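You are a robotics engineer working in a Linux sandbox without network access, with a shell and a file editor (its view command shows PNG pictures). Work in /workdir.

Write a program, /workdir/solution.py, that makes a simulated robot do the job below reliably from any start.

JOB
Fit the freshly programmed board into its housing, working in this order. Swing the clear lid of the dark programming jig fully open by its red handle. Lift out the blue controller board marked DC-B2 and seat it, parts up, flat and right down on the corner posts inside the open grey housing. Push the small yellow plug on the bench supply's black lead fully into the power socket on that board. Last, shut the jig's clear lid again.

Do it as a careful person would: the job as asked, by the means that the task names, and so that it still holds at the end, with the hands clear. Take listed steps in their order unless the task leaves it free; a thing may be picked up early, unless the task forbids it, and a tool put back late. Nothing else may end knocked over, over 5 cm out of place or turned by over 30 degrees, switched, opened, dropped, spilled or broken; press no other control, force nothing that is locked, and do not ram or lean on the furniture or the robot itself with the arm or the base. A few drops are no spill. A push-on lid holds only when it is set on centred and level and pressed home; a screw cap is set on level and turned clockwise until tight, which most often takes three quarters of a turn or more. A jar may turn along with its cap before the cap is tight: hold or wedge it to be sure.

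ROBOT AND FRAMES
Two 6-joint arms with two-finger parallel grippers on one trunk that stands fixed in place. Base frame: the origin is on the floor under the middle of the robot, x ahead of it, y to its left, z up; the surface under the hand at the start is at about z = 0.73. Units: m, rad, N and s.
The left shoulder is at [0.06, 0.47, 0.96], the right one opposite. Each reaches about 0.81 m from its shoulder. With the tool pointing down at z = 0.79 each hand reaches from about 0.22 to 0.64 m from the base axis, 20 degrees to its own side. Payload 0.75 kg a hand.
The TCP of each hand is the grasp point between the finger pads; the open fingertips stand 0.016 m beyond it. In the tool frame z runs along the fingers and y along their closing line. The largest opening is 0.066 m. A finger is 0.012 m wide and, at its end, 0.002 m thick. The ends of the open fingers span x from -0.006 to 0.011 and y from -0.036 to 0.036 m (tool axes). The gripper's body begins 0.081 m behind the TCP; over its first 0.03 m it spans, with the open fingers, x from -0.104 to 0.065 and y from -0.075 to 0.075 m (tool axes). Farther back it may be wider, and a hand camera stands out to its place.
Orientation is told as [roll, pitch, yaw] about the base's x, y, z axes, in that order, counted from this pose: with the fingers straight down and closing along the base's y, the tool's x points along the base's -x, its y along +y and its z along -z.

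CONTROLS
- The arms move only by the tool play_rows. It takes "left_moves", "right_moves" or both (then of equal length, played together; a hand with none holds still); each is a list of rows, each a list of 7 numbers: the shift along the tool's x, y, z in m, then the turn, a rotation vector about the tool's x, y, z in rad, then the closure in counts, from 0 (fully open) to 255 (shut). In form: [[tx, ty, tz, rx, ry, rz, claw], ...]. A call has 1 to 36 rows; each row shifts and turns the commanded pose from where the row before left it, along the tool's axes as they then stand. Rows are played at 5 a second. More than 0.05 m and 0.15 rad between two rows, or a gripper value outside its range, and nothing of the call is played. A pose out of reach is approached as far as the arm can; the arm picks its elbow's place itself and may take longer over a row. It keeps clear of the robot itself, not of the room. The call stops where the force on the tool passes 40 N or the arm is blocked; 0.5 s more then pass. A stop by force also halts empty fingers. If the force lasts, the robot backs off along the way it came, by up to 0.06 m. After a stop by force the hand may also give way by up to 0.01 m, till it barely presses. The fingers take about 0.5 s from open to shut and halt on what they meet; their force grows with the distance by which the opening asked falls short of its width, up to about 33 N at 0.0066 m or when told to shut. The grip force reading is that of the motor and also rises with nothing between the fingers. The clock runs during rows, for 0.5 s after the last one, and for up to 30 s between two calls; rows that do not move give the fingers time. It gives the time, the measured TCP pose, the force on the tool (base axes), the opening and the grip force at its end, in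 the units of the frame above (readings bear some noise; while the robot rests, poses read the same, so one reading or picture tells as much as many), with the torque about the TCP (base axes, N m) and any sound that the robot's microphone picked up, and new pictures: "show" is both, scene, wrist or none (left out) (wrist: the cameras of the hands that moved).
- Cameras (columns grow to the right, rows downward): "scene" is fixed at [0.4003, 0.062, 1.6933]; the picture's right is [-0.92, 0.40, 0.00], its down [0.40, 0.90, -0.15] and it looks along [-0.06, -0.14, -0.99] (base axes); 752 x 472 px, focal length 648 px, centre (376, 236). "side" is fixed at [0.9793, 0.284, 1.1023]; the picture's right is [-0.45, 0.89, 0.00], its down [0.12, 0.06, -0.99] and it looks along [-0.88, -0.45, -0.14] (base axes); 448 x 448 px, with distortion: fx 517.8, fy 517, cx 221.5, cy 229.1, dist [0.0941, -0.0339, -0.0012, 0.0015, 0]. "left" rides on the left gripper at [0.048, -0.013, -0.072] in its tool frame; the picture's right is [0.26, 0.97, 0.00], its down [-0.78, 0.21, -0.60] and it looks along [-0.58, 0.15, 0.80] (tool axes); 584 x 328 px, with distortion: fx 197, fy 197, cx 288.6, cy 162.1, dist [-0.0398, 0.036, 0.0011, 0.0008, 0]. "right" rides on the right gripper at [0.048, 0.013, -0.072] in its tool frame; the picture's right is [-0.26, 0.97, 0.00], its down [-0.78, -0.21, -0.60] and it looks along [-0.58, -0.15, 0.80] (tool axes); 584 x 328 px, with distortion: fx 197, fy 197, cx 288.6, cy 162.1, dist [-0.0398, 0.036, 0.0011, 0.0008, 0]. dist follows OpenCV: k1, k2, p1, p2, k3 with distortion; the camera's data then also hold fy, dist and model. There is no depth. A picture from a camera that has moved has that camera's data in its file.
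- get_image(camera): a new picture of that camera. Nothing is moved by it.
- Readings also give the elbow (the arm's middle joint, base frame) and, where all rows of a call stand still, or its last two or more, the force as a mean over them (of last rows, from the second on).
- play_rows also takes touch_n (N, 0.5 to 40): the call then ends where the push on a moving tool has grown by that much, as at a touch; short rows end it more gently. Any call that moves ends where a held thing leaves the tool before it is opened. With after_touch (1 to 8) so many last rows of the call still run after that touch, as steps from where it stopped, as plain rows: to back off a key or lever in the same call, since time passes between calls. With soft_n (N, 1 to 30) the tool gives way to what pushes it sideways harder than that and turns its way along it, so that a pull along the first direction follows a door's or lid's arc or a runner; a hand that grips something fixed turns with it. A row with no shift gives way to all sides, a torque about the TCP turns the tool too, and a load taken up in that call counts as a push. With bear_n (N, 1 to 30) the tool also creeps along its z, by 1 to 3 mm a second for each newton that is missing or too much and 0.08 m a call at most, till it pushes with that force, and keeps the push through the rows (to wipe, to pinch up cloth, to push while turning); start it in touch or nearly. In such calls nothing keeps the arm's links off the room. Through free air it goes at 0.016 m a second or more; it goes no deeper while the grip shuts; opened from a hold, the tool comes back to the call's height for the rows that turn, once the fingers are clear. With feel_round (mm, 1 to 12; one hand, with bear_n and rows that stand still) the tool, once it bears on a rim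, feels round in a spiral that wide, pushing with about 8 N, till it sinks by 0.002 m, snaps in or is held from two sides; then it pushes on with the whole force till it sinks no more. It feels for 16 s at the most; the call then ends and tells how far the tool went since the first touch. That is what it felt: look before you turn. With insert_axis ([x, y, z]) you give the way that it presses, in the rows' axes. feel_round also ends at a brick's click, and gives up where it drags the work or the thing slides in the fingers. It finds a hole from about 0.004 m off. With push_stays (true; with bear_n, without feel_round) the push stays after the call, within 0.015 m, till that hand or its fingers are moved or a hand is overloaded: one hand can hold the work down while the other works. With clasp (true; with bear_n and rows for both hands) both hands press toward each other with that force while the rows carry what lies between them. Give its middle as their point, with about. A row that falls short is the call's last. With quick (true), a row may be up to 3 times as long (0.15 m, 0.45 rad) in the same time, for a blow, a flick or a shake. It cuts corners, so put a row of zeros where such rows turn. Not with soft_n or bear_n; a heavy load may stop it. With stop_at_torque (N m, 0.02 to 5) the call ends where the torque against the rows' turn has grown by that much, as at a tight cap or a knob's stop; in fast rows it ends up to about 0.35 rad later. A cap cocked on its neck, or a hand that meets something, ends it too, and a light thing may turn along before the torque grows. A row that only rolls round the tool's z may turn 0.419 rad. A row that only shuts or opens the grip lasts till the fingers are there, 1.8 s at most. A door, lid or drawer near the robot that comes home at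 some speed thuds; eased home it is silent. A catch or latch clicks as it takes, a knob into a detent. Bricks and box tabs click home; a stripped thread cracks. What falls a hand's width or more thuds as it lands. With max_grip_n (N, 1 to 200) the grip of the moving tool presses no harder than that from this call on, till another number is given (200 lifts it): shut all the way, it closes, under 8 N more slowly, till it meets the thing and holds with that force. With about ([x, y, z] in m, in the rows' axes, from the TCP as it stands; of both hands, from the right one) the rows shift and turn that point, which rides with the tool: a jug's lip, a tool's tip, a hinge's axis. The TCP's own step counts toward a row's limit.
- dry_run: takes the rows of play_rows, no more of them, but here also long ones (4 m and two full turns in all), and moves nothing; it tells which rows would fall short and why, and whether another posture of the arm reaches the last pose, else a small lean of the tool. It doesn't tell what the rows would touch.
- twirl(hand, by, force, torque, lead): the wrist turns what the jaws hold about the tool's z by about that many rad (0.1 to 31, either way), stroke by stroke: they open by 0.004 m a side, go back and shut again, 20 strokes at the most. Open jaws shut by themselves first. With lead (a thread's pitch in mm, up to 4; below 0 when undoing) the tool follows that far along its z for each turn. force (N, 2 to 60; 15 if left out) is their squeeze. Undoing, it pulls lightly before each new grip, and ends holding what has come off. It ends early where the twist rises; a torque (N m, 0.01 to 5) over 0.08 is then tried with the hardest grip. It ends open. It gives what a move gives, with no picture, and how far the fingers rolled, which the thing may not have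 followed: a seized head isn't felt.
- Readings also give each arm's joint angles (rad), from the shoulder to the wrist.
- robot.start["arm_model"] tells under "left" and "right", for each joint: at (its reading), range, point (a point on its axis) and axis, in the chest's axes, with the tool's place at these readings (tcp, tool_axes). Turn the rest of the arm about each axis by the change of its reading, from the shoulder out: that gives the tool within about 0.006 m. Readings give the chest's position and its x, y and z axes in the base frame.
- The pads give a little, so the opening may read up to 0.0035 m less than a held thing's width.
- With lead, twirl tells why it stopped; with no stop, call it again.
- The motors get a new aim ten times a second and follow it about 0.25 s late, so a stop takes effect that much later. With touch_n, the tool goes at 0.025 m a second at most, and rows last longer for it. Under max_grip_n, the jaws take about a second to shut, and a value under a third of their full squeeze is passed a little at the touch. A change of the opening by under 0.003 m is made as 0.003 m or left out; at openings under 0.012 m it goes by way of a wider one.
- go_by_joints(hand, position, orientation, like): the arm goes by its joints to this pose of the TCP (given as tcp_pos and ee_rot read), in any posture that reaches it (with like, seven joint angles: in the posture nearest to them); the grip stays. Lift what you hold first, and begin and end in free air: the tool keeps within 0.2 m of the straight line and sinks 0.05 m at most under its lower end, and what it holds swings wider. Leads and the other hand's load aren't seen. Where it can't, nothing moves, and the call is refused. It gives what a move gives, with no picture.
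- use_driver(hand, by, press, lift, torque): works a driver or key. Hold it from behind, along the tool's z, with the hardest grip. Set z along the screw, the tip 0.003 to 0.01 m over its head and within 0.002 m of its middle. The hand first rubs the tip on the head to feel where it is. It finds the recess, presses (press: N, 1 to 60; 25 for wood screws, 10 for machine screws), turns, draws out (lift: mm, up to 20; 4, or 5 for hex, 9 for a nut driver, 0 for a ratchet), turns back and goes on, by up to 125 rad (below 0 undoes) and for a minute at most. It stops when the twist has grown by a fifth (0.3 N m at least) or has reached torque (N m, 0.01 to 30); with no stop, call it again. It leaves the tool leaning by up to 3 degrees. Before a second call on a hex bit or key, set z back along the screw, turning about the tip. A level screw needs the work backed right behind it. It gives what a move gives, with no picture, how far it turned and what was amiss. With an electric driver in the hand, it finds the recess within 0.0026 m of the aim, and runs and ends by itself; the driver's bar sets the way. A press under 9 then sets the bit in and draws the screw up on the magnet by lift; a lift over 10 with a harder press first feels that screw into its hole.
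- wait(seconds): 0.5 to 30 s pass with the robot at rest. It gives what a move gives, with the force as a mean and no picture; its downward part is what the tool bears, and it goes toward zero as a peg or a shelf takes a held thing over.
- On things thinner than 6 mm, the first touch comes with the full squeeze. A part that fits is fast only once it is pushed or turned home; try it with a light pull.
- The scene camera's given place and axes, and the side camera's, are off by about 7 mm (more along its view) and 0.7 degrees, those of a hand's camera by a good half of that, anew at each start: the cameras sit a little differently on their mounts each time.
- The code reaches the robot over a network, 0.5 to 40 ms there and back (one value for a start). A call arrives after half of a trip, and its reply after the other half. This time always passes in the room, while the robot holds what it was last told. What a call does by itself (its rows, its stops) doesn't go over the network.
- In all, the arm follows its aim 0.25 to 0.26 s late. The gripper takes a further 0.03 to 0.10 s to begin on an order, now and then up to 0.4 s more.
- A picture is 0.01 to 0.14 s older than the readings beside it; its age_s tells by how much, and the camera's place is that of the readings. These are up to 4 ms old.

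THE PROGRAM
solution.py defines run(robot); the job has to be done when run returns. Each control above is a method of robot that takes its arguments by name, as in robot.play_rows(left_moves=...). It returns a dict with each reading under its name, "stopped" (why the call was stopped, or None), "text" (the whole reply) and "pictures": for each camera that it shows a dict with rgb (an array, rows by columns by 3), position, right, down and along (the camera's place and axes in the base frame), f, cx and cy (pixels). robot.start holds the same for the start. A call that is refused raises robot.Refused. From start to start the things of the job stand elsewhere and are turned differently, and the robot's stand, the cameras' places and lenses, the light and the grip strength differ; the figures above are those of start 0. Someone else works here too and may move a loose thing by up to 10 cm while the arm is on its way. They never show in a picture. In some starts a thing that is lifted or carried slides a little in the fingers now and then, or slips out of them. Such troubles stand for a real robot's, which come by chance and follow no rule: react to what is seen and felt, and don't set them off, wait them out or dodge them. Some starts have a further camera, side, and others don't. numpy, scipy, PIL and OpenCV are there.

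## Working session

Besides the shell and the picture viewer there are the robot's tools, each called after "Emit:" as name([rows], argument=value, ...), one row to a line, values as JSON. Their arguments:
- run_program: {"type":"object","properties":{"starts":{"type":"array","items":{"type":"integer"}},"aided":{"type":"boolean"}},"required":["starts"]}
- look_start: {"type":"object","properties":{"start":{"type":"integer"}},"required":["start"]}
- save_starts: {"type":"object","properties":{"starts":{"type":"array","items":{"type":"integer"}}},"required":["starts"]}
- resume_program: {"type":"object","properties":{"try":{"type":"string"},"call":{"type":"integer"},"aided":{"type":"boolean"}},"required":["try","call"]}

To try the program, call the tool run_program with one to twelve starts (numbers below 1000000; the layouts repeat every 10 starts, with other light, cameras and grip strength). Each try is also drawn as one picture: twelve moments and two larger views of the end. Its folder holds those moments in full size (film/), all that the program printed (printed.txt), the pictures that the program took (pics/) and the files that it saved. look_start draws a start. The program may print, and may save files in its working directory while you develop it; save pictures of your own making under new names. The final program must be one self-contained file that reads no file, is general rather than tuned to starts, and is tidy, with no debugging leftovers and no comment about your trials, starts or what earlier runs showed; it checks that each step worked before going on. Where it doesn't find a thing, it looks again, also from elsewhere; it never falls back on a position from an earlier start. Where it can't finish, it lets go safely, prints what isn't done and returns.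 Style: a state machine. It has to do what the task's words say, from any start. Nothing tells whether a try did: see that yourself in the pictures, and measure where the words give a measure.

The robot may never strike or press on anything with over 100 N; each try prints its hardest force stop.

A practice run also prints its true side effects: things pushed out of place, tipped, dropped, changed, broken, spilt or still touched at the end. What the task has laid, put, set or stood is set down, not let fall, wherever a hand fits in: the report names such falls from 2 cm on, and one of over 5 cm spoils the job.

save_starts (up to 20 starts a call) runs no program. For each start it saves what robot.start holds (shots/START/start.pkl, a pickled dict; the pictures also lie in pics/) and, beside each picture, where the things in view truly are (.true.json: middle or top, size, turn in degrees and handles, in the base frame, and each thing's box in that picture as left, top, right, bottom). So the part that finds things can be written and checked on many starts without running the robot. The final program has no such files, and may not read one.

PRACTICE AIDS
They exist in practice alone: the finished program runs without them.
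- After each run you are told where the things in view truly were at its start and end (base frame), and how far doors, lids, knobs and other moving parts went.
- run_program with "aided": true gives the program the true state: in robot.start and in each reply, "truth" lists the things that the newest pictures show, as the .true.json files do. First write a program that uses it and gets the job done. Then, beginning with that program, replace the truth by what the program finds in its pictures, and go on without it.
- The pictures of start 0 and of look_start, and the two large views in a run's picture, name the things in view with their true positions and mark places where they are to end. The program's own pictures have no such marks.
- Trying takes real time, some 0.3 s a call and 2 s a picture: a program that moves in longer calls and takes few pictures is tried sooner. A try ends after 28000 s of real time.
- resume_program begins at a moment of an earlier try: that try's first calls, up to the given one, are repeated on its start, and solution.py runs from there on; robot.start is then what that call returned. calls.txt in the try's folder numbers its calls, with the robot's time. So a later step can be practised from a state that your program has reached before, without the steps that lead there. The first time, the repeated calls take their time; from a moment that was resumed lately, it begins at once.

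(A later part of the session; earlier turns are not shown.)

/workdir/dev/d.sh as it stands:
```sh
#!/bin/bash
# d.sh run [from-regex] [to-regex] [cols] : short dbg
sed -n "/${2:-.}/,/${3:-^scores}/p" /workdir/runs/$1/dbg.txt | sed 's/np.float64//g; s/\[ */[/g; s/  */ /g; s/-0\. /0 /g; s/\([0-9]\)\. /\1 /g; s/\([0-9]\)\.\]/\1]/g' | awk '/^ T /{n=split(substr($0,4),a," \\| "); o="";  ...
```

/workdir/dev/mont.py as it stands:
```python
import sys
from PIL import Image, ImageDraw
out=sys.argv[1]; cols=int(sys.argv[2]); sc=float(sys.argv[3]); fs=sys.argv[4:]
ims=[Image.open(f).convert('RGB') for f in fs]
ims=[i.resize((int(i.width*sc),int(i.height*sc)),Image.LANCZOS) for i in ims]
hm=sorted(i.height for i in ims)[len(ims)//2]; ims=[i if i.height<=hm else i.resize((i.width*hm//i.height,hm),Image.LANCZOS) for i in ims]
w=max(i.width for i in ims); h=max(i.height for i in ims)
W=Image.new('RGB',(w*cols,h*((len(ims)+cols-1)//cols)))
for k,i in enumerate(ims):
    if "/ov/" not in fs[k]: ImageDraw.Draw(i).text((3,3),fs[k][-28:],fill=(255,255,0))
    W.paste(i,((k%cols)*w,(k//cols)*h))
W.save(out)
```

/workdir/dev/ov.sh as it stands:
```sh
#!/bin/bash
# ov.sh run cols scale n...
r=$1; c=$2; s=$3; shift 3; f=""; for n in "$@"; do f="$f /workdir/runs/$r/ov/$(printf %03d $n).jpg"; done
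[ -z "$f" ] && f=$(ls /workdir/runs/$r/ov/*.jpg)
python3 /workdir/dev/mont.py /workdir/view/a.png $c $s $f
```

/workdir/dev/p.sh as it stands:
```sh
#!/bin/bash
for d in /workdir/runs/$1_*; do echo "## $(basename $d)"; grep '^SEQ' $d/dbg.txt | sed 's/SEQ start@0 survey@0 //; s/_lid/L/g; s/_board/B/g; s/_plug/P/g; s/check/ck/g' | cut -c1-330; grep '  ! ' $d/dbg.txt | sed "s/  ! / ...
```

Emit:
run_program(starts=[420,421,422,423,424,426,427,429], aided=true)

```text
start 420: the program ran to its end; ended at 232 s after 120 calls; force stops 0; side effects: none; picture: runs/042_start420/film.png
truly, at the start (base frame, m): programming jig lid middle [0.487, 0.036, 0.843], turned to -0.0 degrees (shut 0.0, open 95.0); controller board middle [0.484, 0.039, 0.823], turned -135.0 degrees; controller housing top [0.375, -0.12, 0.741], turned -135.0 degrees; supply lead plug middle [0.441, -0.17, 0.748], turned -67.0 degrees; controller housing middle [0.375, -0.12, 0.746], turned -135.0 degrees; firmware dial middle [0.396, 0.078, 0.76], turned to 0.0 degrees (shut 0.0, open 90.0); memory chip middle [0.365, -0.314, 0.734], turned -138.0 degrees; programming jig power button middle [0.367, 0.038, 0.758], slid to -0.0 (shut 0.0, open 0.002); memory chip middle [0.333, -0.346, 0.734], turned -135.0 degrees; programming jig plug middle [0.558, -0.163, 0.751], turned -135.0 degrees; memory chip middle [0.301, -0.378, 0.734], turned -132.0 degrees; jig test key middle [0.45, 0.121, 0.75], slid to -0.0 (shut 0.0, open 0.002); housing cover middle [0.12, -0.262, 0.734], turned -135.0 degrees; programming jig middle [0.491, 0.032, 0.788], turned -135.0 degrees; terminal screwdriver middle [0.409, -0.381, 0.738], turned -140.0 degrees; programming jig cord middle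 [0.537, -0.094, 0.746]
truly, at the end (base frame, m): programming jig lid middle [0.546, -0.022, 0.918], turned to 95.0 degrees (shut 0.0, open 95.0); controller board middle [0.375, -0.12, 0.747], turned -135.0 degrees; controller housing top [0.375, -0.12, 0.741], turned -135.0 degrees; supply lead plug middle [0.441, -0.17, 0.748], turned -67.0 degrees; controller housing middle [0.375, -0.12, 0.746], turned -135.0 degrees; programming jig power button middle [0.367, 0.042, 0.758], slid to -0.0 (shut 0.0, open 0.002); jig spring pins middle [0.484, 0.041, 0.814], slid to -0.0 (shut 0.0, open 0.001); firmware dial middle [0.396, 0.082, 0.76], turned to 0.0 degrees (shut 0.0, open 90.0); programming jig cord middle [0.535, -0.093, 0.745]; programming jig middle [0.491, 0.034, 0.788], turned -136.0 degrees; memory chip middle [0.365, -0.314, 0.734], turned -138.0 degrees; programming jig plug middle [0.558, -0.162, 0.751], turned -135.0 degrees; memory chip middle [0.333, -0.346, 0.734], turned -135.0 degrees; terminal screwdriver middle [0.409, -0.381, 0.738], turned -140.0 degrees; housing cover middle [0.12, -0.262, 0.734], turned -135.0 degrees; memory chip middle [0.301, -0.378, 0.734], turned -132.0 degrees
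truly, parts that move: programming jig lid turns from 0 (shut) to 95 (open) degrees: -0 at the start, -0 to 95 on the way, 95 at the end; firmware dial turns from 0 (shut) to 90 (open) degrees: 0 at the start, 0 to 0 on the way, 0 at the end; programming jig power button slides from 0 (shut) to 2 (open) mm: -0 at the start, -0 to -0 on the way, -0 at the end; jig test key slides from 0 (shut) to 2 (open) mm: -0 at the start, -0 to -0 on the way, -0 at the end; jig program key slides from 0 (shut) to 2 (open) mm: -0 at the start, -0 to -0 on the way, -0 at the end; chip erase key slides from 0 (shut) to 2 (open) mm: -0 at the start, -0 to -0 on the way, -0 at the end; chip write key slides from 0 (shut) to 2 (open) mm: -0 at the start, -0 to -0 on the way, -0 at the end; chip socket lever turns from 0 (shut) to 85 (open) degrees: 85 at the start, 85 to 85 on the way, 85 at the end

start 421: the program ran to its end; ended at 248 s after 124 calls; force stops 0; side effects: none; picture: runs/042_start421/film.png
truly, at the start (base frame, m): programming jig lid middle [0.522, 0.072, 0.843], turned to -0.0 degrees (shut 0.0, open 95.0); controller board middle [0.52, 0.074, 0.823], turned -135.0 degrees; controller housing top [0.41, -0.085, 0.741], turned -135.0 degrees; supply lead plug middle [0.443, -0.199, 0.748], turned 125.0 degrees; controller housing middle [0.41, -0.085, 0.746], turned -135.0 degrees; housing cover middle [0.156, -0.226, 0.734], turned -135.0 degrees; programming jig power button middle [0.403, 0.074, 0.758], slid to -0.0 (shut 0.0, open 0.002); firmware dial middle [0.431, 0.114, 0.76], turned to 0.0 degrees (shut 0.0, open 90.0); memory chip middle [0.4, -0.279, 0.734], turned -138.0 degrees; memory chip middle [0.368, -0.31, 0.734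], turned -135.0 degrees; memory chip middle [0.337, -0.342, 0.734], turned -132.0 degrees; jig test key middle [0.485, 0.157, 0.75], slid to -0.0 (shut 0.0, open 0.002); programming jig middle [0.527, 0.067, 0.788], turned -135.0 degrees; lithium cell middle [0.218, -0.393, 0.739], turned -131.0 degrees
truly, at the end (base frame, m): programming jig lid middle [0.581, 0.012, 0.918], turned to 95.0 degrees (shut 0.0, open 95.0); controller board middle [0.409, -0.084, 0.747], turned -135.0 degrees; controller housing top [0.41, -0.085, 0.741], turned -135.0 degrees; supply lead plug middle [0.443, -0.199, 0.748], turned 125.0 degrees; controller housing middle [0.41, -0.085, 0.746], turned -135.0 degrees; programming jig power button middle [0.403, 0.078, 0.758], slid to -0.0 (shut 0.0, open 0.002); jig spring pins middle [0.52, 0.076, 0.814], slid to -0.0 (shut 0.0, open 0.001); firmware dial middle [0.432, 0.117, 0.76], turned to 0.0 degrees (shut 0.0, open 90.0); programming jig cord middle [0.57, -0.058, 0.746]; programming jig middle [0.527, 0.069, 0.788], turned -136.0 degrees; memory chip middle [0.4, -0.279, 0.734], turned -138.0 degrees; programming jig plug middle [0.593, -0.127, 0.751], turned -134.0 degrees; memory chip middle [0.368, -0.31, 0.734], turned -135.0 degrees; supply lead middle [0.631, -0.123, 0.737]; terminal screwdriver middle [0.444, -0.346, 0.738], turned -140.0 degrees; housing cover middle [0.156, -0.226, 0.734], turned -135.0 degrees
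truly, parts that move: programming jig lid turns from 0 (shut) to 95 (open) degrees: -0 at the start, -0 to 95 on the way, 95 at the end; programming jig power button slides from 0 (shut) to 2 (open) mm: -0 at the start, -0 to -0 on the way, -0 at the end; firmware dial turns from 0 (shut) to 90 (open) degrees: 0 at the start, 0 to 0 on the way, 0 at the end; jig test key slides from 0 (shut) to 2 (open) mm: -0 at the start, -0 to -0 on the way, -0 at the end; chip erase key slides from 0 (shut) to 2 (open) mm: -0 at the start, -0 to -0 on the way, -0 at the end; charger start key slides from 0 (shut) to 2 (open) mm: -0 at the start, -0 to -0 on the way, -0 at the end; chip write key slides from 0 (shut) to 2 (open) mm: -0 at the start, -0 to -0 on the way, -0 at the end; charger storage key slides from 0 (shut) to 2 (open) mm: -0 at the start, -0 to -0 on the way, -0 at the end

start 422: the program ran to its end; ended at 244 s after 123 calls; force stops 1, the hardest at 40 N; side effects: none; picture: runs/042_start422/film.png
truly, at the start (base frame, m): programming jig lid middle [0.522, 0.072, 0.843], turned to -0.0 degrees (shut 0.0, open 95.0); controller board middle [0.52, 0.074, 0.823], turned -135.0 degrees; controller housing top [0.41, -0.085, 0.741], turned -135.0 degrees; supply lead plug middle [0.542, -0.17, 0.748], turned -1.0 degrees; programming jig power button middle [0.403, 0.074, 0.758], slid to -0.0 (shut 0.0, open 0.002); firmware dial middle [0.431, 0.114, 0.76], turned to 0.0 degrees (shut 0.0, open 90.0); controller housing middle [0.41, -0.085, 0.746], turned -135.0 degrees; housing cover middle [0.156, -0.226, 0.734], turned -135.0 degrees; jig test key middle [0.485, 0.157, 0.75], slid to -0.0 (shut 0.0, open 0.002); programming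 jig middle [0.527, 0.067, 0.788], turned -135.0 degrees; memory chip middle [0.4, -0.279, 0.734], turned -138.0 degrees; jig program key middle [0.512, 0.183, 0.75], slid to -0.0 (shut 0.0, open 0.002); memory chip middle [0.368, -0.31, 0.734], turned -135.0 degrees; memory chip middle [0.337, -0.342, 0.734], turned -132.0 degrees
truly, at the end (base frame, m): programming jig lid middle [0.583, 0.013, 0.918], turned to 95.0 degrees (shut 0.0, open 95.0); controller board middle [0.409, -0.085, 0.747], turned -134.0 degrees; controller housing top [0.41, -0.085, 0.741], turned -135.0 degrees; supply lead plug middle [0.542, -0.17, 0.748], turned -1.0 degrees; controller housing middle [0.41, -0.085, 0.746], turned -135.0 degrees; programming jig power button middle [0.404, 0.076, 0.758], slid to -0.0 (shut 0.0, open 0.002); jig spring pins middle [0.521, 0.076, 0.814], slid to -0.0 (shut 0.0, open 0.001); firmware dial middle [0.432, 0.116, 0.76], turned to 0.0 degrees (shut 0.0, open 90.0); programming jig cord middle [0.573, -0.058, 0.744]; programming jig middle [0.528, 0.069, 0.788], turned -135.0 degrees; memory chip middle [0.4, -0.279, 0.734], turned -138.0 degrees; programming jig plug middle [0.593, -0.127, 0.751], turned -136.0 degrees; memory chip middle [0.368, -0.31, 0.734], turned -135.0 degrees; jig test key middle [0.487, 0.158, 0.75], slid to -0.0 (shut 0.0, open 0.002); terminal screwdriver middle [0.444, -0.346, 0.738], turned -140.0 degrees; housing cover middle [0.156, -0.226, 0.734], turned -135.0 degrees
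truly, parts that move: programming jig lid turns from 0 (shut) to 95 (open) degrees: -0 at the start, -0 to 95 on the way, 95 at the end; programming jig power button slides from 0 (shut) to 2 (open) mm: -0 at the start, -0 to -0 on the way, -0 at the end; firmware dial turns from 0 (shut) to 90 (open) degrees: 0 at the start, 0 to 0 on the way, 0 at the end; jig test key slides from 0 (shut) to 2 (open) mm: -0 at the start, -0 to -0 on the way, -0 at the end; jig program key slides from 0 (shut) to 2 (open) mm: -0 at the start, -0 to -0 on the way, -0 at the end; chip erase key slides from 0 (shut) to 2 (open) mm: -0 at the start, -0 to -0 on the way, -0 at the end; charger start key slides from 0 (shut) to 2 (open) mm: -0 at the start, -0 to -0 on the way, -0 at the end; chip write key slides from 0 (shut) to 2 (open) mm: -0 at the start, -0 to -0 on the way, -0 at the end

start 423: the program ran to its end; ended at 268 s after 143 calls; force stops 0; side effects: none; picture: runs/042_start423/film.png
truly, at the start (base frame, m): programming jig lid middle [0.452, 0.001, 0.843], turned to -0.0 degrees (shut 0.0, open 95.0); controller board middle [0.449, 0.004, 0.823], turned -135.0 degrees; controller housing top [0.339, -0.156, 0.741], turned -135.0 degrees; supply lead plug middle [0.44, -0.271, 0.748], turned -122.0 degrees; programming jig power button middle [0.332, 0.003, 0.758], slid to -0.0 (shut 0.0, open 0.002); firmware dial middle [0.36, 0.043, 0.76], turned to 0.0 degrees (shut 0.0, open 90.0); controller housing middle [0.339, -0.156, 0.746], turned -135.0 degrees; jig test key middle [0.415, 0.086, 0.75], slid to -0.0 (shut 0.0, open 0.002); programming jig middle [0.456, -0.004, 0.788], turned -135.0 degrees; jig program key middle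 [0.442, 0.113, 0.75], slid to -0.0 (shut 0.0, open 0.002); memory chip middle [0.33, -0.349, 0.734], turned -138.0 degrees; programming jig plug middle [0.523, -0.198, 0.751], turned -135.0 degrees; programming jig cord middle [0.501, -0.129, 0.746]; memory chip middle [0.298, -0.381, 0.734], turned -135.0 degrees; terminal screwdriver middle [0.373, -0.416, 0.738], turned -140.0 degrees; memory chip middle [0.266, -0.413, 0.734], turned -132.0 degrees
truly, at the end (base frame, m): programming jig lid middle [0.511, -0.058, 0.918], turned to 95.0 degrees (shut 0.0, open 95.0); controller board middle [0.338, -0.155, 0.747], turned -134.0 degrees; controller housing top [0.338, -0.156, 0.741], turned -134.0 degrees; supply lead plug middle [0.44, -0.271, 0.748], turned -122.0 degrees; controller housing middle [0.338, -0.156, 0.746], turned -134.0 degrees; programming jig power button middle [0.332, 0.004, 0.758], slid to -0.0 (shut 0.0, open 0.002); jig spring pins middle [0.449, 0.004, 0.814], slid to -0.0 (shut 0.0, open 0.001); firmware dial middle [0.36, 0.044, 0.76], turned to 0.0 degrees (shut 0.0, open 90.0); programming jig middle [0.456, -0.003, 0.788], turned -135.0 degrees; programming jig cord middle [0.501, -0.129, 0.746]; memory chip middle [0.33, -0.349, 0.734], turned -138.0 degrees; programming jig plug middle [0.523, -0.198, 0.751], turned -135.0 degrees; memory chip middle [0.298, -0.381, 0.734], turned -135.0 degrees; terminal screwdriver middle [0.373, -0.416, 0.738], turned -140.0 degrees; housing cover middle [0.085, -0.297, 0.734], turned -135.0 degrees; memory chip middle [0.266, -0.413, 0.734], turned -132.0 degrees
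truly, parts that move: programming jig lid turns from 0 (shut) to 95 (open) degrees: -0 at the start, -0 to 95 on the way, 95 at the end; programming jig power button slides from 0 (shut) to 2 (open) mm: -0 at the start, -0 to -0 on the way, -0 at the end; firmware dial turns from 0 (shut) to 90 (open) degrees: 0 at the start, 0 to 0 on the way, 0 at the end; jig test key slides from 0 (shut) to 2 (open) mm: -0 at the start, -0 to -0 on the way, -0 at the end; jig program key slides from 0 (shut) to 2 (open) mm: -0 at the start, -0 to -0 on the way, -0 at the end; chip write key slides from 0 (shut) to 2 (open) mm: -0 at the start, -0 to -0 on the way, -0 at the end; chip erase key slides from 0 (shut) to 2 (open) mm: -0 at the start, -0 to -0 on the way, -0 at the end; chip socket jaw slides from 0 (shut) to 3 (open) mm: 3.4 at the start, 3.4 to 3.4 on the way, 3.4 at the end

start 424: the program ran to its end; ended at 285 s after 153 calls; force stops 0; side effects: none; picture: runs/042_start424/film.png
truly, at the start (base frame, m): programming jig lid middle [0.487, 0.036, 0.843], turned to -0.0 degrees (shut 0.0, open 95.0); controller board middle [0.484, 0.039, 0.823], turned -135.0 degrees; controller housing top [0.375, -0.12, 0.741], turned -135.0 degrees; supply lead plug middle [0.433, -0.291, 0.748], turned -3.0 degrees; programming jig power button middle [0.367, 0.038, 0.758], slid to -0.0 (shut 0.0, open 0.002); firmware dial middle [0.396, 0.078, 0.76], turned to 0.0 degrees (shut 0.0, open 90.0); controller housing middle [0.375, -0.12, 0.746], turned -135.0 degrees; jig test key middle [0.45, 0.121, 0.75], slid to -0.0 (shut 0.0, open 0.002); programming jig middle [0.491, 0.032, 0.788], turned -135.0 degrees; memory chip middle [0.365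, -0.314, 0.734], turned -138.0 degrees; jig program key middle [0.477, 0.148, 0.75], slid to -0.0 (shut 0.0, open 0.002); memory chip middle [0.333, -0.346, 0.734], turned -135.0 degrees; programming jig plug middle [0.558, -0.163, 0.751], turned -135.0 degrees; programming jig cord middle [0.537, -0.094, 0.746]; housing cover middle [0.12, -0.262, 0.734], turned -135.0 degrees; memory chip middle [0.301, -0.378, 0.734], turned -132.0 degrees
truly, at the end (base frame, m): programming jig lid middle [0.546, -0.022, 0.918], turned to 95.0 degrees (shut 0.0, open 95.0); controller board middle [0.375, -0.123, 0.747], turned -134.0 degrees; controller housing top [0.375, -0.123, 0.741], turned -135.0 degrees; supply lead plug middle [0.433, -0.291, 0.748], turned -3.0 degrees; controller housing middle [0.375, -0.123, 0.746], turned -135.0 degrees; programming jig power button middle [0.367, 0.042, 0.758], slid to -0.0 (shut 0.0, open 0.002); jig spring pins middle [0.484, 0.041, 0.814], slid to -0.0 (shut 0.0, open 0.001); programming jig cord middle [0.535, -0.093, 0.745]; firmware dial middle [0.396, 0.082, 0.76], turned to 0.0 degrees (shut 0.0, open 90.0); programming jig middle [0.491, 0.034, 0.788], turned -136.0 degrees; memory chip middle [0.365, -0.314, 0.734], turned -138.0 degrees; programming jig plug middle [0.558, -0.162, 0.751], turned -135.0 degrees; memory chip middle [0.333, -0.346, 0.734], turned -135.0 degrees; jig test key middle [0.451, 0.124, 0.75], slid to -0.0 (shut 0.0, open 0.002); terminal screwdriver middle [0.409, -0.381, 0.738], turned -140.0 degrees; memory chip middle [0.301, -0.378, 0.734], turned -132.0 degrees
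truly, parts that move: programming jig lid turns from 0 (shut) to 95 (open) degrees: -0 at the start, -0 to 95 on the way, 95 at the end; programming jig power button slides from 0 (shut) to 2 (open) mm: -0 at the start, -0 to -0 on the way, -0 at the end; firmware dial turns from 0 (shut) to 90 (open) degrees: 0 at the start, 0 to 0 on the way, 0 at the end; jig test key slides from 0 (shut) to 2 (open) mm: -0 at the start, -0 to -0 on the way, -0 at the end; jig program key slides from 0 (shut) to 2 (open) mm: -0 at the start, -0 to -0 on the way, -0 at the end; chip erase key slides from 0 (shut) to 2 (open) mm: -0 at the start, -0 to -0 on the way, -0 at the end; chip write key slides from 0 (shut) to 2 (open) mm: -0 at the start, -0 to -0 on the way, -0 at the end; chip socket lever turns from 0 (shut) to 85 (open) degrees: 85 at the start, 85 to 85 on the way, 85 at the end

start 426: the program ran to its end; ended at 219 s after 112 calls; force stops 0; side effects: none; picture: runs/042_start426/film.png
truly, at the start (base frame, m): programming jig lid middle [0.558, 0.036, 0.843], turned to -0.0 degrees (shut 0.0, open 95.0); controller board middle [0.555, 0.039, 0.823], turned -135.0 degrees; controller housing top [0.445, -0.12, 0.741], turned -135.0 degrees; supply lead plug middle [0.558, -0.238, 0.748], turned -11.0 degrees; programming jig power button middle [0.438, 0.038, 0.758], slid to -0.0 (shut 0.0, open 0.002); housing cover middle [0.191, -0.262, 0.734], turned -135.0 degrees; controller housing middle [0.445, -0.12, 0.746], turned -135.0 degrees; firmware dial middle [0.466, 0.078, 0.76], turned to 0.0 degrees (shut 0.0, open 90.0); jig test key middle [0.521, 0.121, 0.75], slid to -0.0 (shut 0.0, open 0.002); memory chip middle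 [0.436, -0.314, 0.734], turned -138.0 degrees
truly, at the end (base frame, m): programming jig lid middle [0.617, -0.022, 0.918], turned to 95.0 degrees (shut 0.0, open 95.0); controller board middle [0.446, -0.12, 0.747], turned -135.0 degrees; controller housing top [0.445, -0.12, 0.741], turned -135.0 degrees; supply lead plug middle [0.558, -0.238, 0.748], turned -11.0 degrees; controller housing middle [0.445, -0.12, 0.746], turned -135.0 degrees; programming jig power button middle [0.438, 0.042, 0.758], slid to -0.0 (shut 0.0, open 0.002); firmware dial middle [0.467, 0.081, 0.76], turned to 0.0 degrees (shut 0.0, open 90.0); jig spring pins middle [0.555, 0.041, 0.814], slid to -0.0 (shut 0.0, open 0.001); programming jig middle [0.562, 0.034, 0.788], turned -136.0 degrees; programming jig cord middle [0.607, -0.093, 0.746]; programming jig plug middle [0.629, -0.162, 0.751], turned -135.0 degrees; memory chip middle [0.436, -0.314, 0.734], turned -138.0 degrees; jig test key middle [0.522, 0.123, 0.75], slid to -0.0 (shut 0.0, open 0.002); memory chip middle [0.404, -0.346, 0.734], turned -135.0 degrees; housing cover middle [0.191, -0.262, 0.734], turned -135.0 degrees; jig program key middle [0.549, 0.15, 0.75], slid to -0.0 (shut 0.0, open 0.002)
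truly, parts that move: programming jig lid turns from 0 (shut) to 95 (open) degrees: -0 at the start, -0 to 95 on the way, 95 at the end; programming jig power button slides from 0 (shut) to 2 (open) mm: -0 at the start, -0 to -0 on the way, -0 at the end; firmware dial turns from 0 (shut) to 90 (open) degrees: 0 at the start, 0 to 0 on the way, 0 at the end; jig test key slides from 0 (shut) to 2 (open) mm: -0 at the start, -0 to -0 on the way, -0 at the end; chip erase key slides from 0 (shut) to 2 (open) mm: -0 at the start, -0 to -0 on the way, -0 at the end; charger start key slides from 0 (shut) to 2 (open) mm: -0 at the start, -0 to -0 on the way, -0 at the end; chip write key slides from 0 (shut) to 2 (open) mm: -0 at the start, -0 to -0 on the way, -0 at the end; jig program key slides from 0 (shut) to 2 (open) mm: -0 at the start, -0 to -0 on the way, -0 at the end

start 427: the program ran to its end; ended at 478 s after 247 calls; force stops 0; side effects: none; picture: runs/042_start427/film.png
truly, at the start (base frame, m): programming jig lid middle [0.522, 0.072, 0.843], turned to -0.0 degrees (shut 0.0, open 95.0); controller board middle [0.52, 0.074, 0.823], turned -135.0 degrees; controller housing top [0.41, -0.085, 0.741], turned -135.0 degrees; supply lead plug middle [0.548, -0.312, 0.748], turned -66.0 degrees; controller housing middle [0.41, -0.085, 0.746], turned -135.0 degrees; housing cover middle [0.156, -0.226, 0.734], turned -135.0 degrees; memory chip middle [0.4, -0.279, 0.734], turned -138.0 degrees; memory chip middle [0.368, -0.31, 0.734], turned -135.0 degrees; programming jig power button middle [0.403, 0.074, 0.758], slid to -0.0 (shut 0.0, open 0.002); memory chip middle [0.337, -0.342, 0.734], turned -132.0 degrees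; lithium cell middle [0.218, -0.393, 0.739], turned -131.0 degrees; firmware dial middle [0.431, 0.114, 0.76], turned to 0.0 degrees (shut 0.0, open 90.0); terminal screwdriver middle [0.444, -0.346, 0.738], turned -140.0 degrees
truly, at the end (base frame, m): programming jig lid middle [0.581, 0.013, 0.918], turned to 95.0 degrees (shut 0.0, open 95.0); controller board middle [0.36, -0.07, 0.768], turned -139.0 degrees; controller housing top [0.41, -0.085, 0.741], turned -135.0 degrees; supply lead plug middle [0.548, -0.312, 0.748], turned -66.0 degrees; memory chip middle [0.337, -0.342, 0.734], turned -132.0 degrees; lithium cell middle [0.254, -0.428, 0.739], turned -133.0 degrees; lithium cell middle [0.218, -0.393, 0.739], turned -131.0 degrees; lithium cell middle [0.286, -0.46, 0.739], turned -135.0 degrees; memory chip middle [0.368, -0.31, 0.734], turned -135.0 degrees; memory chip middle [0.4, -0.279, 0.734], turned -138.0 degrees; charger start key middle [0.393, -0.533, 0.76], slid to -0.0 (shut 0.0, open 0.002); chip erase key middle [0.483, -0.443, 0.762], slid to -0.0 (shut 0.0, open 0.002); terminal screwdriver middle [0.444, -0.346, 0.738], turned -140.0 degrees; chip write key middle [0.508, -0.418, 0.762], slid to -0.0 (shut 0.0, open 0.002); charger storage key middle [0.358, -0.569, 0.76], slid to -0.0 (shut 0.0, open 0.002); chip socket lever middle [0.546, -0.512, 0.814], turned to 85.0 degrees (shut 0.0, open 85.0)
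truly, parts that move: programming jig lid turns from 0 (shut) to 95 (open) degrees: -0 at the start, -0 to 95 on the way, 95 at the end; programming jig power button slides from 0 (shut) to 2 (open) mm: -0 at the start, -0 to -0 on the way, -0 at the end; firmware dial turns from 0 (shut) to 90 (open) degrees: 0 at the start, 0 to 0 on the way, 0 at the end; jig program key slides from 0 (shut) to 2 (open) mm: -0 at the start, -0 to -0 on the way, -0 at the end; jig test key slides from 0 (shut) to 2 (open) mm: -0 at the start, -0 to -0 on the way, -0 at the end; chip erase key slides from 0 (shut) to 2 (open) mm: -0 at the start, -0 to -0 on the way, -0 at the end; charger start key slides from 0 (shut) to 2 (open) mm: -0 at the start, -0 to -0 on the way, -0 at the end; chip write key slides from 0 (shut) to 2 (open) mm: -0 at the start, -0 to -0 on the way, -0 at the end
Not done: seat the board in the housing; plug the supply lead in; shut the jig's lid

start 429: the program ran to its end; ended at 251 s after 132 calls; force stops 0; side effects: none; picture: runs/042_start429/film.png
truly, at the start (base frame, m): programming jig lid middle [0.522, 0.072, 0.843], turned to -0.0 degrees (shut 0.0, open 95.0); controller board middle [0.52, 0.074, 0.823], turned -135.0 degrees; controller housing top [0.41, -0.085, 0.741], turned -135.0 degrees; supply lead plug middle [0.412, -0.236, 0.748], turned -61.0 degrees; programming jig power button middle [0.403, 0.074, 0.758], slid to -0.0 (shut 0.0, open 0.002); firmware dial middle [0.431, 0.114, 0.76], turned to 0.0 degrees (shut 0.0, open 90.0); controller housing middle [0.41, -0.085, 0.746], turned -135.0 degrees; housing cover middle [0.156, -0.226, 0.734], turned -135.0 degrees; programming jig middle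 [0.527, 0.067, 0.788], turned -135.0 degrees; memory chip middle [0.4, -0.279, 0.734], turned -138.0 degrees; memory chip middle [0.368, -0.31, 0.734], turned -135.0 degrees; jig program key middle [0.512, 0.184, 0.75], slid to -0.0 (shut 0.0, open 0.002); memory chip middle [0.337, -0.342, 0.734], turned -132.0 degrees
truly, at the end (base frame, m): programming jig lid middle [0.581, 0.013, 0.918], turned to 95.0 degrees (shut 0.0, open 95.0); controller board middle [0.402, -0.078, 0.747], turned -133.0 degrees; controller housing top [0.402, -0.08, 0.741], turned -134.0 degrees; supply lead plug middle [0.412, -0.236, 0.748], turned -61.0 degrees; controller housing middle [0.402, -0.08, 0.746], turned -134.0 degrees; programming jig power button middle [0.403, 0.076, 0.758], slid to -0.0 (shut 0.0, open 0.002); jig spring pins middle [0.52, 0.075, 0.814], slid to -0.0 (shut 0.0, open 0.001); firmware dial middle [0.431, 0.115, 0.76], turned to 0.0 degrees (shut 0.0, open 90.0); programming jig middle [0.527, 0.068, 0.788], turned -135.0 degrees; programming jig cord middle [0.571, -0.058, 0.746]; memory chip middle [0.4, -0.279, 0.734], turned -138.0 degrees; programming jig plug middle [0.594, -0.127, 0.751], turned -135.0 degrees; memory chip middle [0.368, -0.31, 0.734], turned -135.0 degrees; housing cover middle [0.156, -0.226, 0.734], turned -135.0 degrees; supply lead middle [0.631, -0.138, 0.74]; terminal screwdriver middle [0.444, -0.345, 0.738], turned -140.0 degrees
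truly, parts that move: programming jig lid turns from 0 (shut) to 95 (open) degrees: -0 at the start, -0 to 95 on the way, 95 at the end; programming jig power button slides from 0 (shut) to 2 (open) mm: -0 at the start, -0 to -0 on the way, -0 at the end; firmware dial turns from 0 (shut) to 90 (open) degrees: 0 at the start, 0 to 0 on the way, 0 at the end; jig program key slides from 0 (shut) to 2 (open) mm: -0 at the start, -0 to -0 on the way, -0 at the end; chip erase key slides from 0 (shut) to 2 (open) mm: -0 at the start, -0 to -0 on the way, -0 at the end; charger start key slides from 0 (shut) to 2 (open) mm: -0 at the start, -0 to -0 on the way, -0 at the end; chip write key slides from 0 (shut) to 2 (open) mm: -0 at the start, -0 to -0 on the way, -0 at the end; charger storage key slides from 0 (shut) to 2 (open) mm: -0 at the start, -0 to -0 on the way, -0 at the end
```

```bash
cd /workdir && dev/p.sh 042
```

```text
## 042_start420
openL@4 ck_open@42 takeB@48 seatB@62 seatB@68 findB@71 takeB@76 seatB@90 ckB@114 findP@119
DROP [2, 0.15] board [-27.6 0.9 113.7] y0.9 t1.5;

END board [0. 0. 1.] t 0 plug [-18.7 -80. 1. ] t 0 done 2 368s
## 042_start421
openL@4 ck_open@40 takeB@46 seatB@65 seatB@71 findB@74 takeB@79 seatB@95 ckB@118 findP@123
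DROP [2, 0.75] board [-167.1 -1.8 113.5] y1.0 t0.6;

END board [ 0. -1.4 1. ] t 0 plug [ -87.3 -103.4 1. ] t 0 done 2 395s
## 042_start422
openL@4 ck_open@44 takeB@50 seatB@68 findB@71 takeB@76 seatB@92 ckB@117 findP@122
34 (right hand): 40 N ;DROP [0, 1.0] board [ 1.8 1.3 117.4] y0.5 t2.7;

END board [ 0.7 -0.7 1. ] t 0 plug [ 1.2 -152.7 1. ] t 0 done 2 387s
## 042_start423
openL@4 ck_open@40 takeB@46 seatB@62 seatB@68 findB@71 takeB@76 findB@84 takeB@89 findB@91 takeB@95 findB@97 takeB@101 findB@103 takeB@107 seatB@121 ckB@137 findP@142
DROP [2, 0.3] board [-69.4 2.8 116.6] y-0.3 t0.3;

END board [-0.7 -0.7 1. ] t 0 plug [ -42.6 -152. 1. ] t 0 done 2 416s
## 042_start424
openL@4 ck_open@41 takeB@47 seatB@62 seatB@68 findB@71 takeB@83 seatB@97 findB@100 takeB@112 seatB@127 ckB@147 findP@152
DROP [2, 0.45] board [-98.7 0.1 118.4] y1.3 t1.5;97 (right hand): the held thing left the tool;

END board [0. 0. 1.] t 0 plug [-110.6 -156.4 1. ] t 0 done 2 445s
## 042_start426
openL@4 ck_open@40 takeB@46 seatB@66 findB@69 takeB@74 seatB@88 ckB@106 findP@111
DROP [0, 0.4] board [-8.5 1.7 93.2] y-0.9 t0.6;

END board [-0.7 0.7 1. ] t 0 plug [ -34.2 -160.6 1. ] t 0 done 2 349s
## 042_start427
openL@4 ck_open@41 takeB@47 seatB@63 seatB@69 findB@72 takeB@77 findB@85 takeB@93 findB@95 takeB@106 findB@108 takeB@121 findB@123 takeB@134 findB@136 takeB@147 findB@149 takeB@160 findB@162 takeB@173 findB@175 takeB@182 findB@190 takeB@204 findB@206 takeB@217 findB@219 takeB@226 takeB@228 findB@230 give_up@241 finish@244
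DROP [2, 0.95] board [-220. 5. 108.6] y0.9 t0.7;

END board [ 24.7 -46. 22. ] t 0 plug [ -46.9 -304. -20. ] t 0 done 1 719s
## 042_start429
openL@4 ck_open@40 takeB@46 seatB@58 seatB@64 findB@67 takeB@72 findB@86 takeB@91 seatB@106 ckB@126 findP@131
DROP [2, 0.6] board [-136.3 -1.7 115.8] y-0.2 t0.5;

END board [-1.4 -1.4 1. ] t 0 plug [-138.7 -113.1 1. ] t 0 done 2 396s
```

```bash
cd /workdir; dev/d.sh 042_start427 '== find_board 72' '== take_board 106' | cut -c1-150 | head -50; grep '^scores' runs/042_start427/dbg.txt | tr ' ' '\n' | awk -F: '$1>=72 && $1<=125' | tr '\n' ' '; dev/ov.sh 042_start427 3 0.6 76 79 82 89 94 105
```

```text
== find_board 72 lid 95
73 l at [305.9 355.9 1078.1] miss [4.1 4.1 -8.1] 2.6 w26.0 
 T | brd 360,-70,768 y-139 t0 | lid 95.0 | plg 548,-312,748 y-66 t0
== take_board 77 lid 95
 choice ['right', -90, 27, 0] 1.98 1.8s
78 r at [343.4 -19.2 822.3] miss [1.7 -2.4 2 ] 0.8 w66.0 
 T | hou 410,-85,746 y-135 t0 | jig 527,68,788 y-135 t0
80 r grip (0.025,) w25.1 0.1
81 r at [398.6 -69.8 790 ] miss [2.1 1 1.7] 0.4 w25.1 
84 r grip (0.026,) w25.1 0.0
85 r at [387.9 -53.1 858.5] miss [-1.6 -0.5 -1.2] 0.4 w25.1 
== find_board 85 lid 95
86 r at [307.9 -363 1077.2] miss [2.1 3 -7.2] 1.5 w25.1 
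90 l at [267.5 279.5 1073.6] miss [2.5 0.5 -3.6] 0.5 w66.0 
92 l at [308.6 359.8 1070.7] miss [1.4 0.2 -0.7] 0.7 w66.0 
== take_board 93 lid 95
 choice ['right', -90, 33, 0] 0.23 0.0s
94 r at [357.8 -41.9 823.6] miss [3.9 0.8 4.8] 0.4 w66.0 
== find_board 95 lid 95
96 r at [310 -360.6 1073 ] miss [0 0.6 -3 ] 1.1 w66.0 
99 l at [268.1 280.7 1074.7] miss [1.9 -0.7 -4.7] 0.3 w66.0 
101 l at [419.9 251.4 1062.4] miss [0.1 -1.4 7.6] 0.3 w66.0 
103 l at [272 77.1 1061.5] miss [-2 2.9 8.5] 1.2 w66.0 
105 l at [310.1 358.2 1074.3] miss [-0.1 1.8 -4.3] 1.4 w66.0 
== take_board 106 lid 95
75:0.88 76:0.63 77:0.65 79:0.52 82:0.42 88:0.88 89:0.48 91:0.76 93:0.65 95:0.48 97:0.88 98:0.47 100:0.59 102:0.49 104:0.80 106:0.65 108:0.41 110:0.88 111:0.48 113:0.59 115:0.60 117:0.49 119:0.60 121:0.65 123:0.40 125:0.88 Traceback (most recent call last):
  File "/workdir/dev/mont.py", line 4, in <module>
    ims=[Image.open(f).convert('RGB') for f in fs]
         ~~~~~~~~~~^^^
    fp = builtins.open(filename, "rb")
FileNotFoundError: [Errno 2] No such file or directory: '/workdir/runs/042_start427/ov/094.jpg'
```

View /workdir/view/a.png

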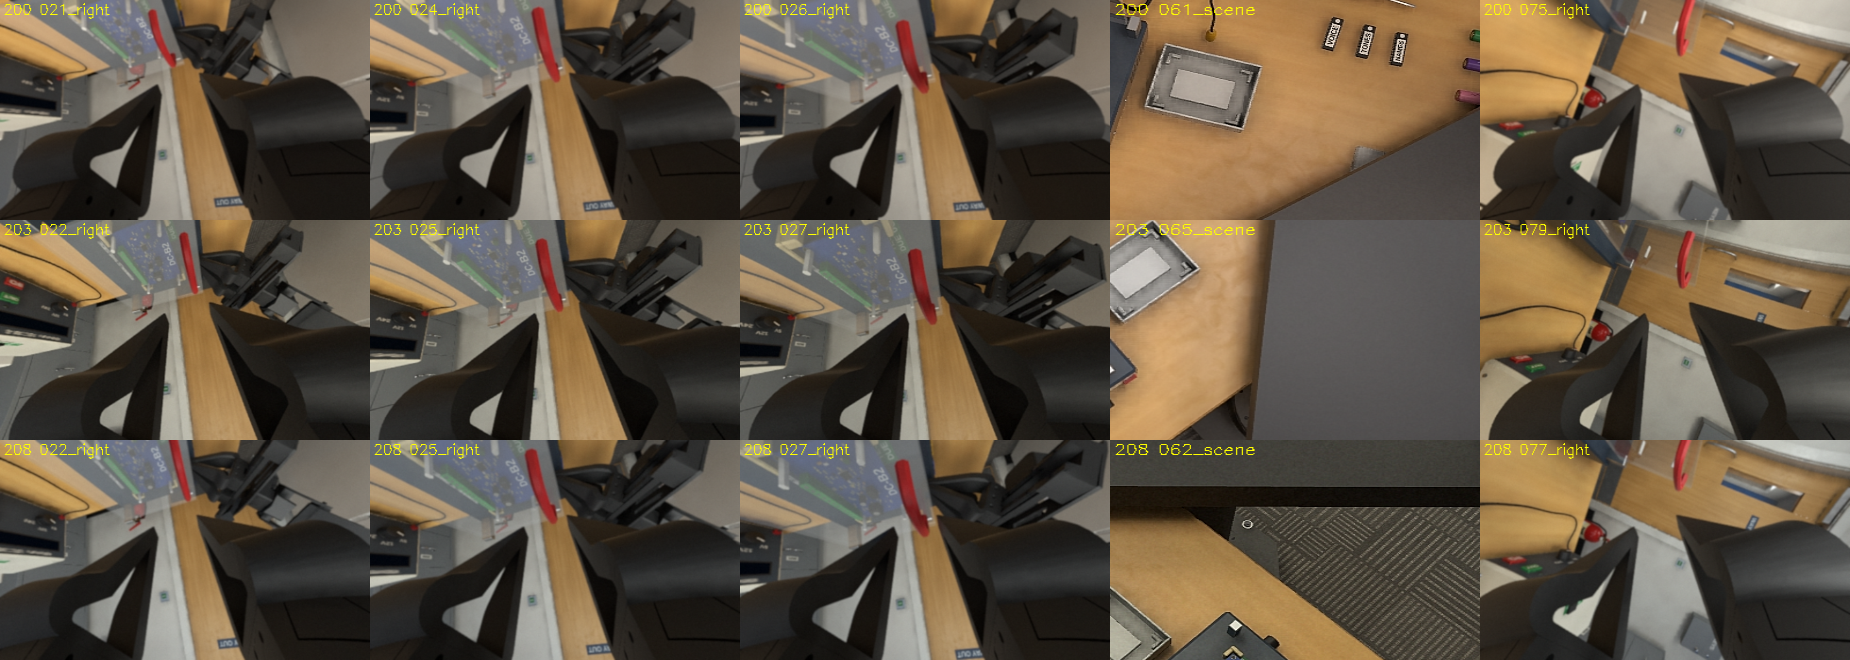

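```bash
cd /workdir && dev/ov.sh 042_start427 3 0.6 76 79 82 91 95 104
```

```text
(no output)
```

View /workdir/view/a.png

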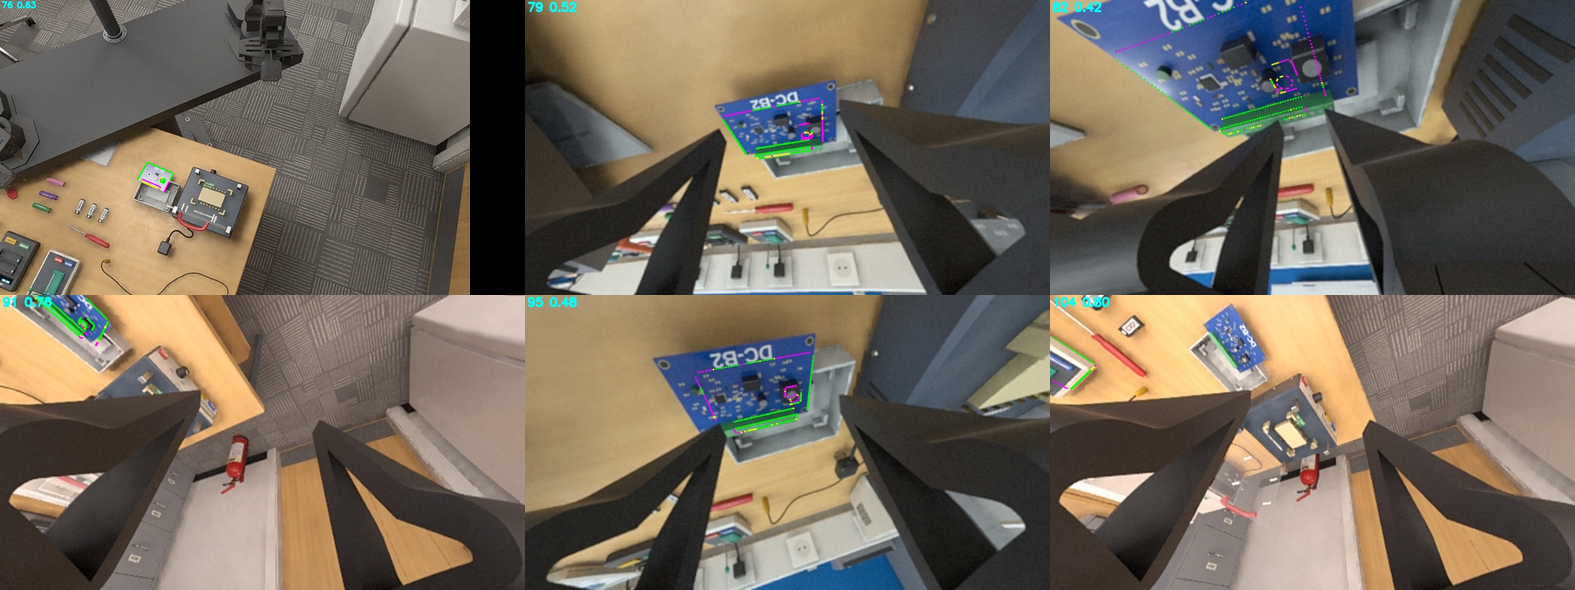

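```bash
cd /workdir && for s in 423 424 429; do echo "## $s"; dev/d.sh 042_start$s '== find_board' '== check_board' | grep '==\|choice\| T .*brd\| !' | sed 's/| lid.*//; s/lid 95//' | tr '\n' ';' | cut -c1-1300; echo; grep '^scores' runs/042_start$s/dbg.txt | tr ' ' '\n' | awk -F: '$1>=67 && $1<=122' | tr '\n' ' '; echo; done
```

```text
## 423
== find_board 71 ; T | brd 344,-94,790 y-149 t27 | hou 338,-156,746 y-134 t0 ;== take_board 76 ; choice ['right', 180, 3, 1] 1.65 1.9s;== find_board 84 ;== take_board 89 ; choice ['right', 0, 9, 1] 4.39 1.8s;== find_board 91 ;== take_board 95 ; choice ['right', -90, 21, 0] 6.24 1.8s;== find_board 97 ;== take_board 101 ; choice ['right', 0, 9, 0] 4.54 1.7s;== find_board 103 ;== take_board 107 ; choice ['right', -90, 15, 0] 4.80 1.7s; T | brd 343,-93,790 y-149 t27;== seat_board 121 ; T | brd 342,-95,818 y-149 t26; T | brd 285,-158,820 y-135 t3; T | brd 315,-156,790 y-134 t0; T | brd 339,-155,775 y-134 t1; T | brd 339,-155,758 y-134 t1; T | brd 339,-155,754 y-134 t1;== check_board 137 ;

74:0.84 75:0.63 76:0.68 78:0.52 81:0.30 87:0.84 88:0.69 89:0.68 91:0.43 93:0.84 94:0.68 95:0.68 97:0.44 99:0.84 100:0.69 101:0.68 103:0.42 105:0.84 106:0.70 107:0.69 109:0.58 112:0.68 114:0.84 117:0.89 119:0.89 122:0.90 
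## 424
== find_board 71 ; T | brd 369,-124,750 y-143 t6 ;== take_board 83 ; choice ['right', -90, 27, 0] 0.02 0.0s; ! 97 play_rows stopped in row 7 (right hand): the held thing left the tool; the commanded pose is now the measured one [];== seat_board 97 ;== find_board 100 ; T | brd 369,-124,750 y-144 t6;== take_board 112 ; choice ['right', -90, 33, 0] 0.12 0.0s; T | brd 369,-125,750 y-144 t6;== seat_board 127 ; T | brd 369,-125,782 y-144 t6 | hou 375,-123,746 y-135 t0; T | brd 319,-123,810 y-135 t2; T | brd 354,-122,790 y-135 t0; T | brd 374,-121,774 y-135 t0; T | brd 376,-122,758 y-135 t1; T | brd 375,-122,754 y-135 t0;== check_board 147 ;

74:0.91 75:0.50 77:0.58 79:0.42 81:0.92 83:0.85 85:0.84 88:0.85 91:0.85 93:0.81 95:0.82 103:0.91 104:0.51 106:0.58 108:0.39 110:0.92 112:0.85 114:0.84 117:0.85 119:0.81 122:0.77 
## 429
== find_board 67 ; T | brd 419,-25,790 y-145 t28 ;== take_board 72 ; choice ['right', -90, 21, 0] 0.06 0.0s; T | brd 427,-28,789 y-171 t31 | hou 405,-79,746 y-134 t0;== find_board 86 ; T | brd 401,-82,749 y-147 t5;== take_board 91 ; choice ['right', -90, 21, 0] 0.05 0.1s;== seat_board 106 ; T | brd 401,-83,776 y-147 t5 | hou 402,-80,746 y-134 t0; T | brd 353,-83,813 y-133 t2; T | brd 380,-81,791 y-134 t1; T | brd 402,-79,775 y-133 t1; T | brd 402,-79,757 y-133 t0; T | brd 402,-80,754 y-133 t1;== check_board 126 ;

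70:0.74 71:0.89 72:0.80 74:0.60 77:0.51 80:0.61 83:0.21 89:0.80 90:0.80 91:0.89 93:0.88 97:0.89 100:0.83 103:0.76 104:0.75 107:0.85 111:0.89/0.92 113:0.92/0.85 115:0.91/0.84 117:0.86/0.82 119:0.88/0.83 
```

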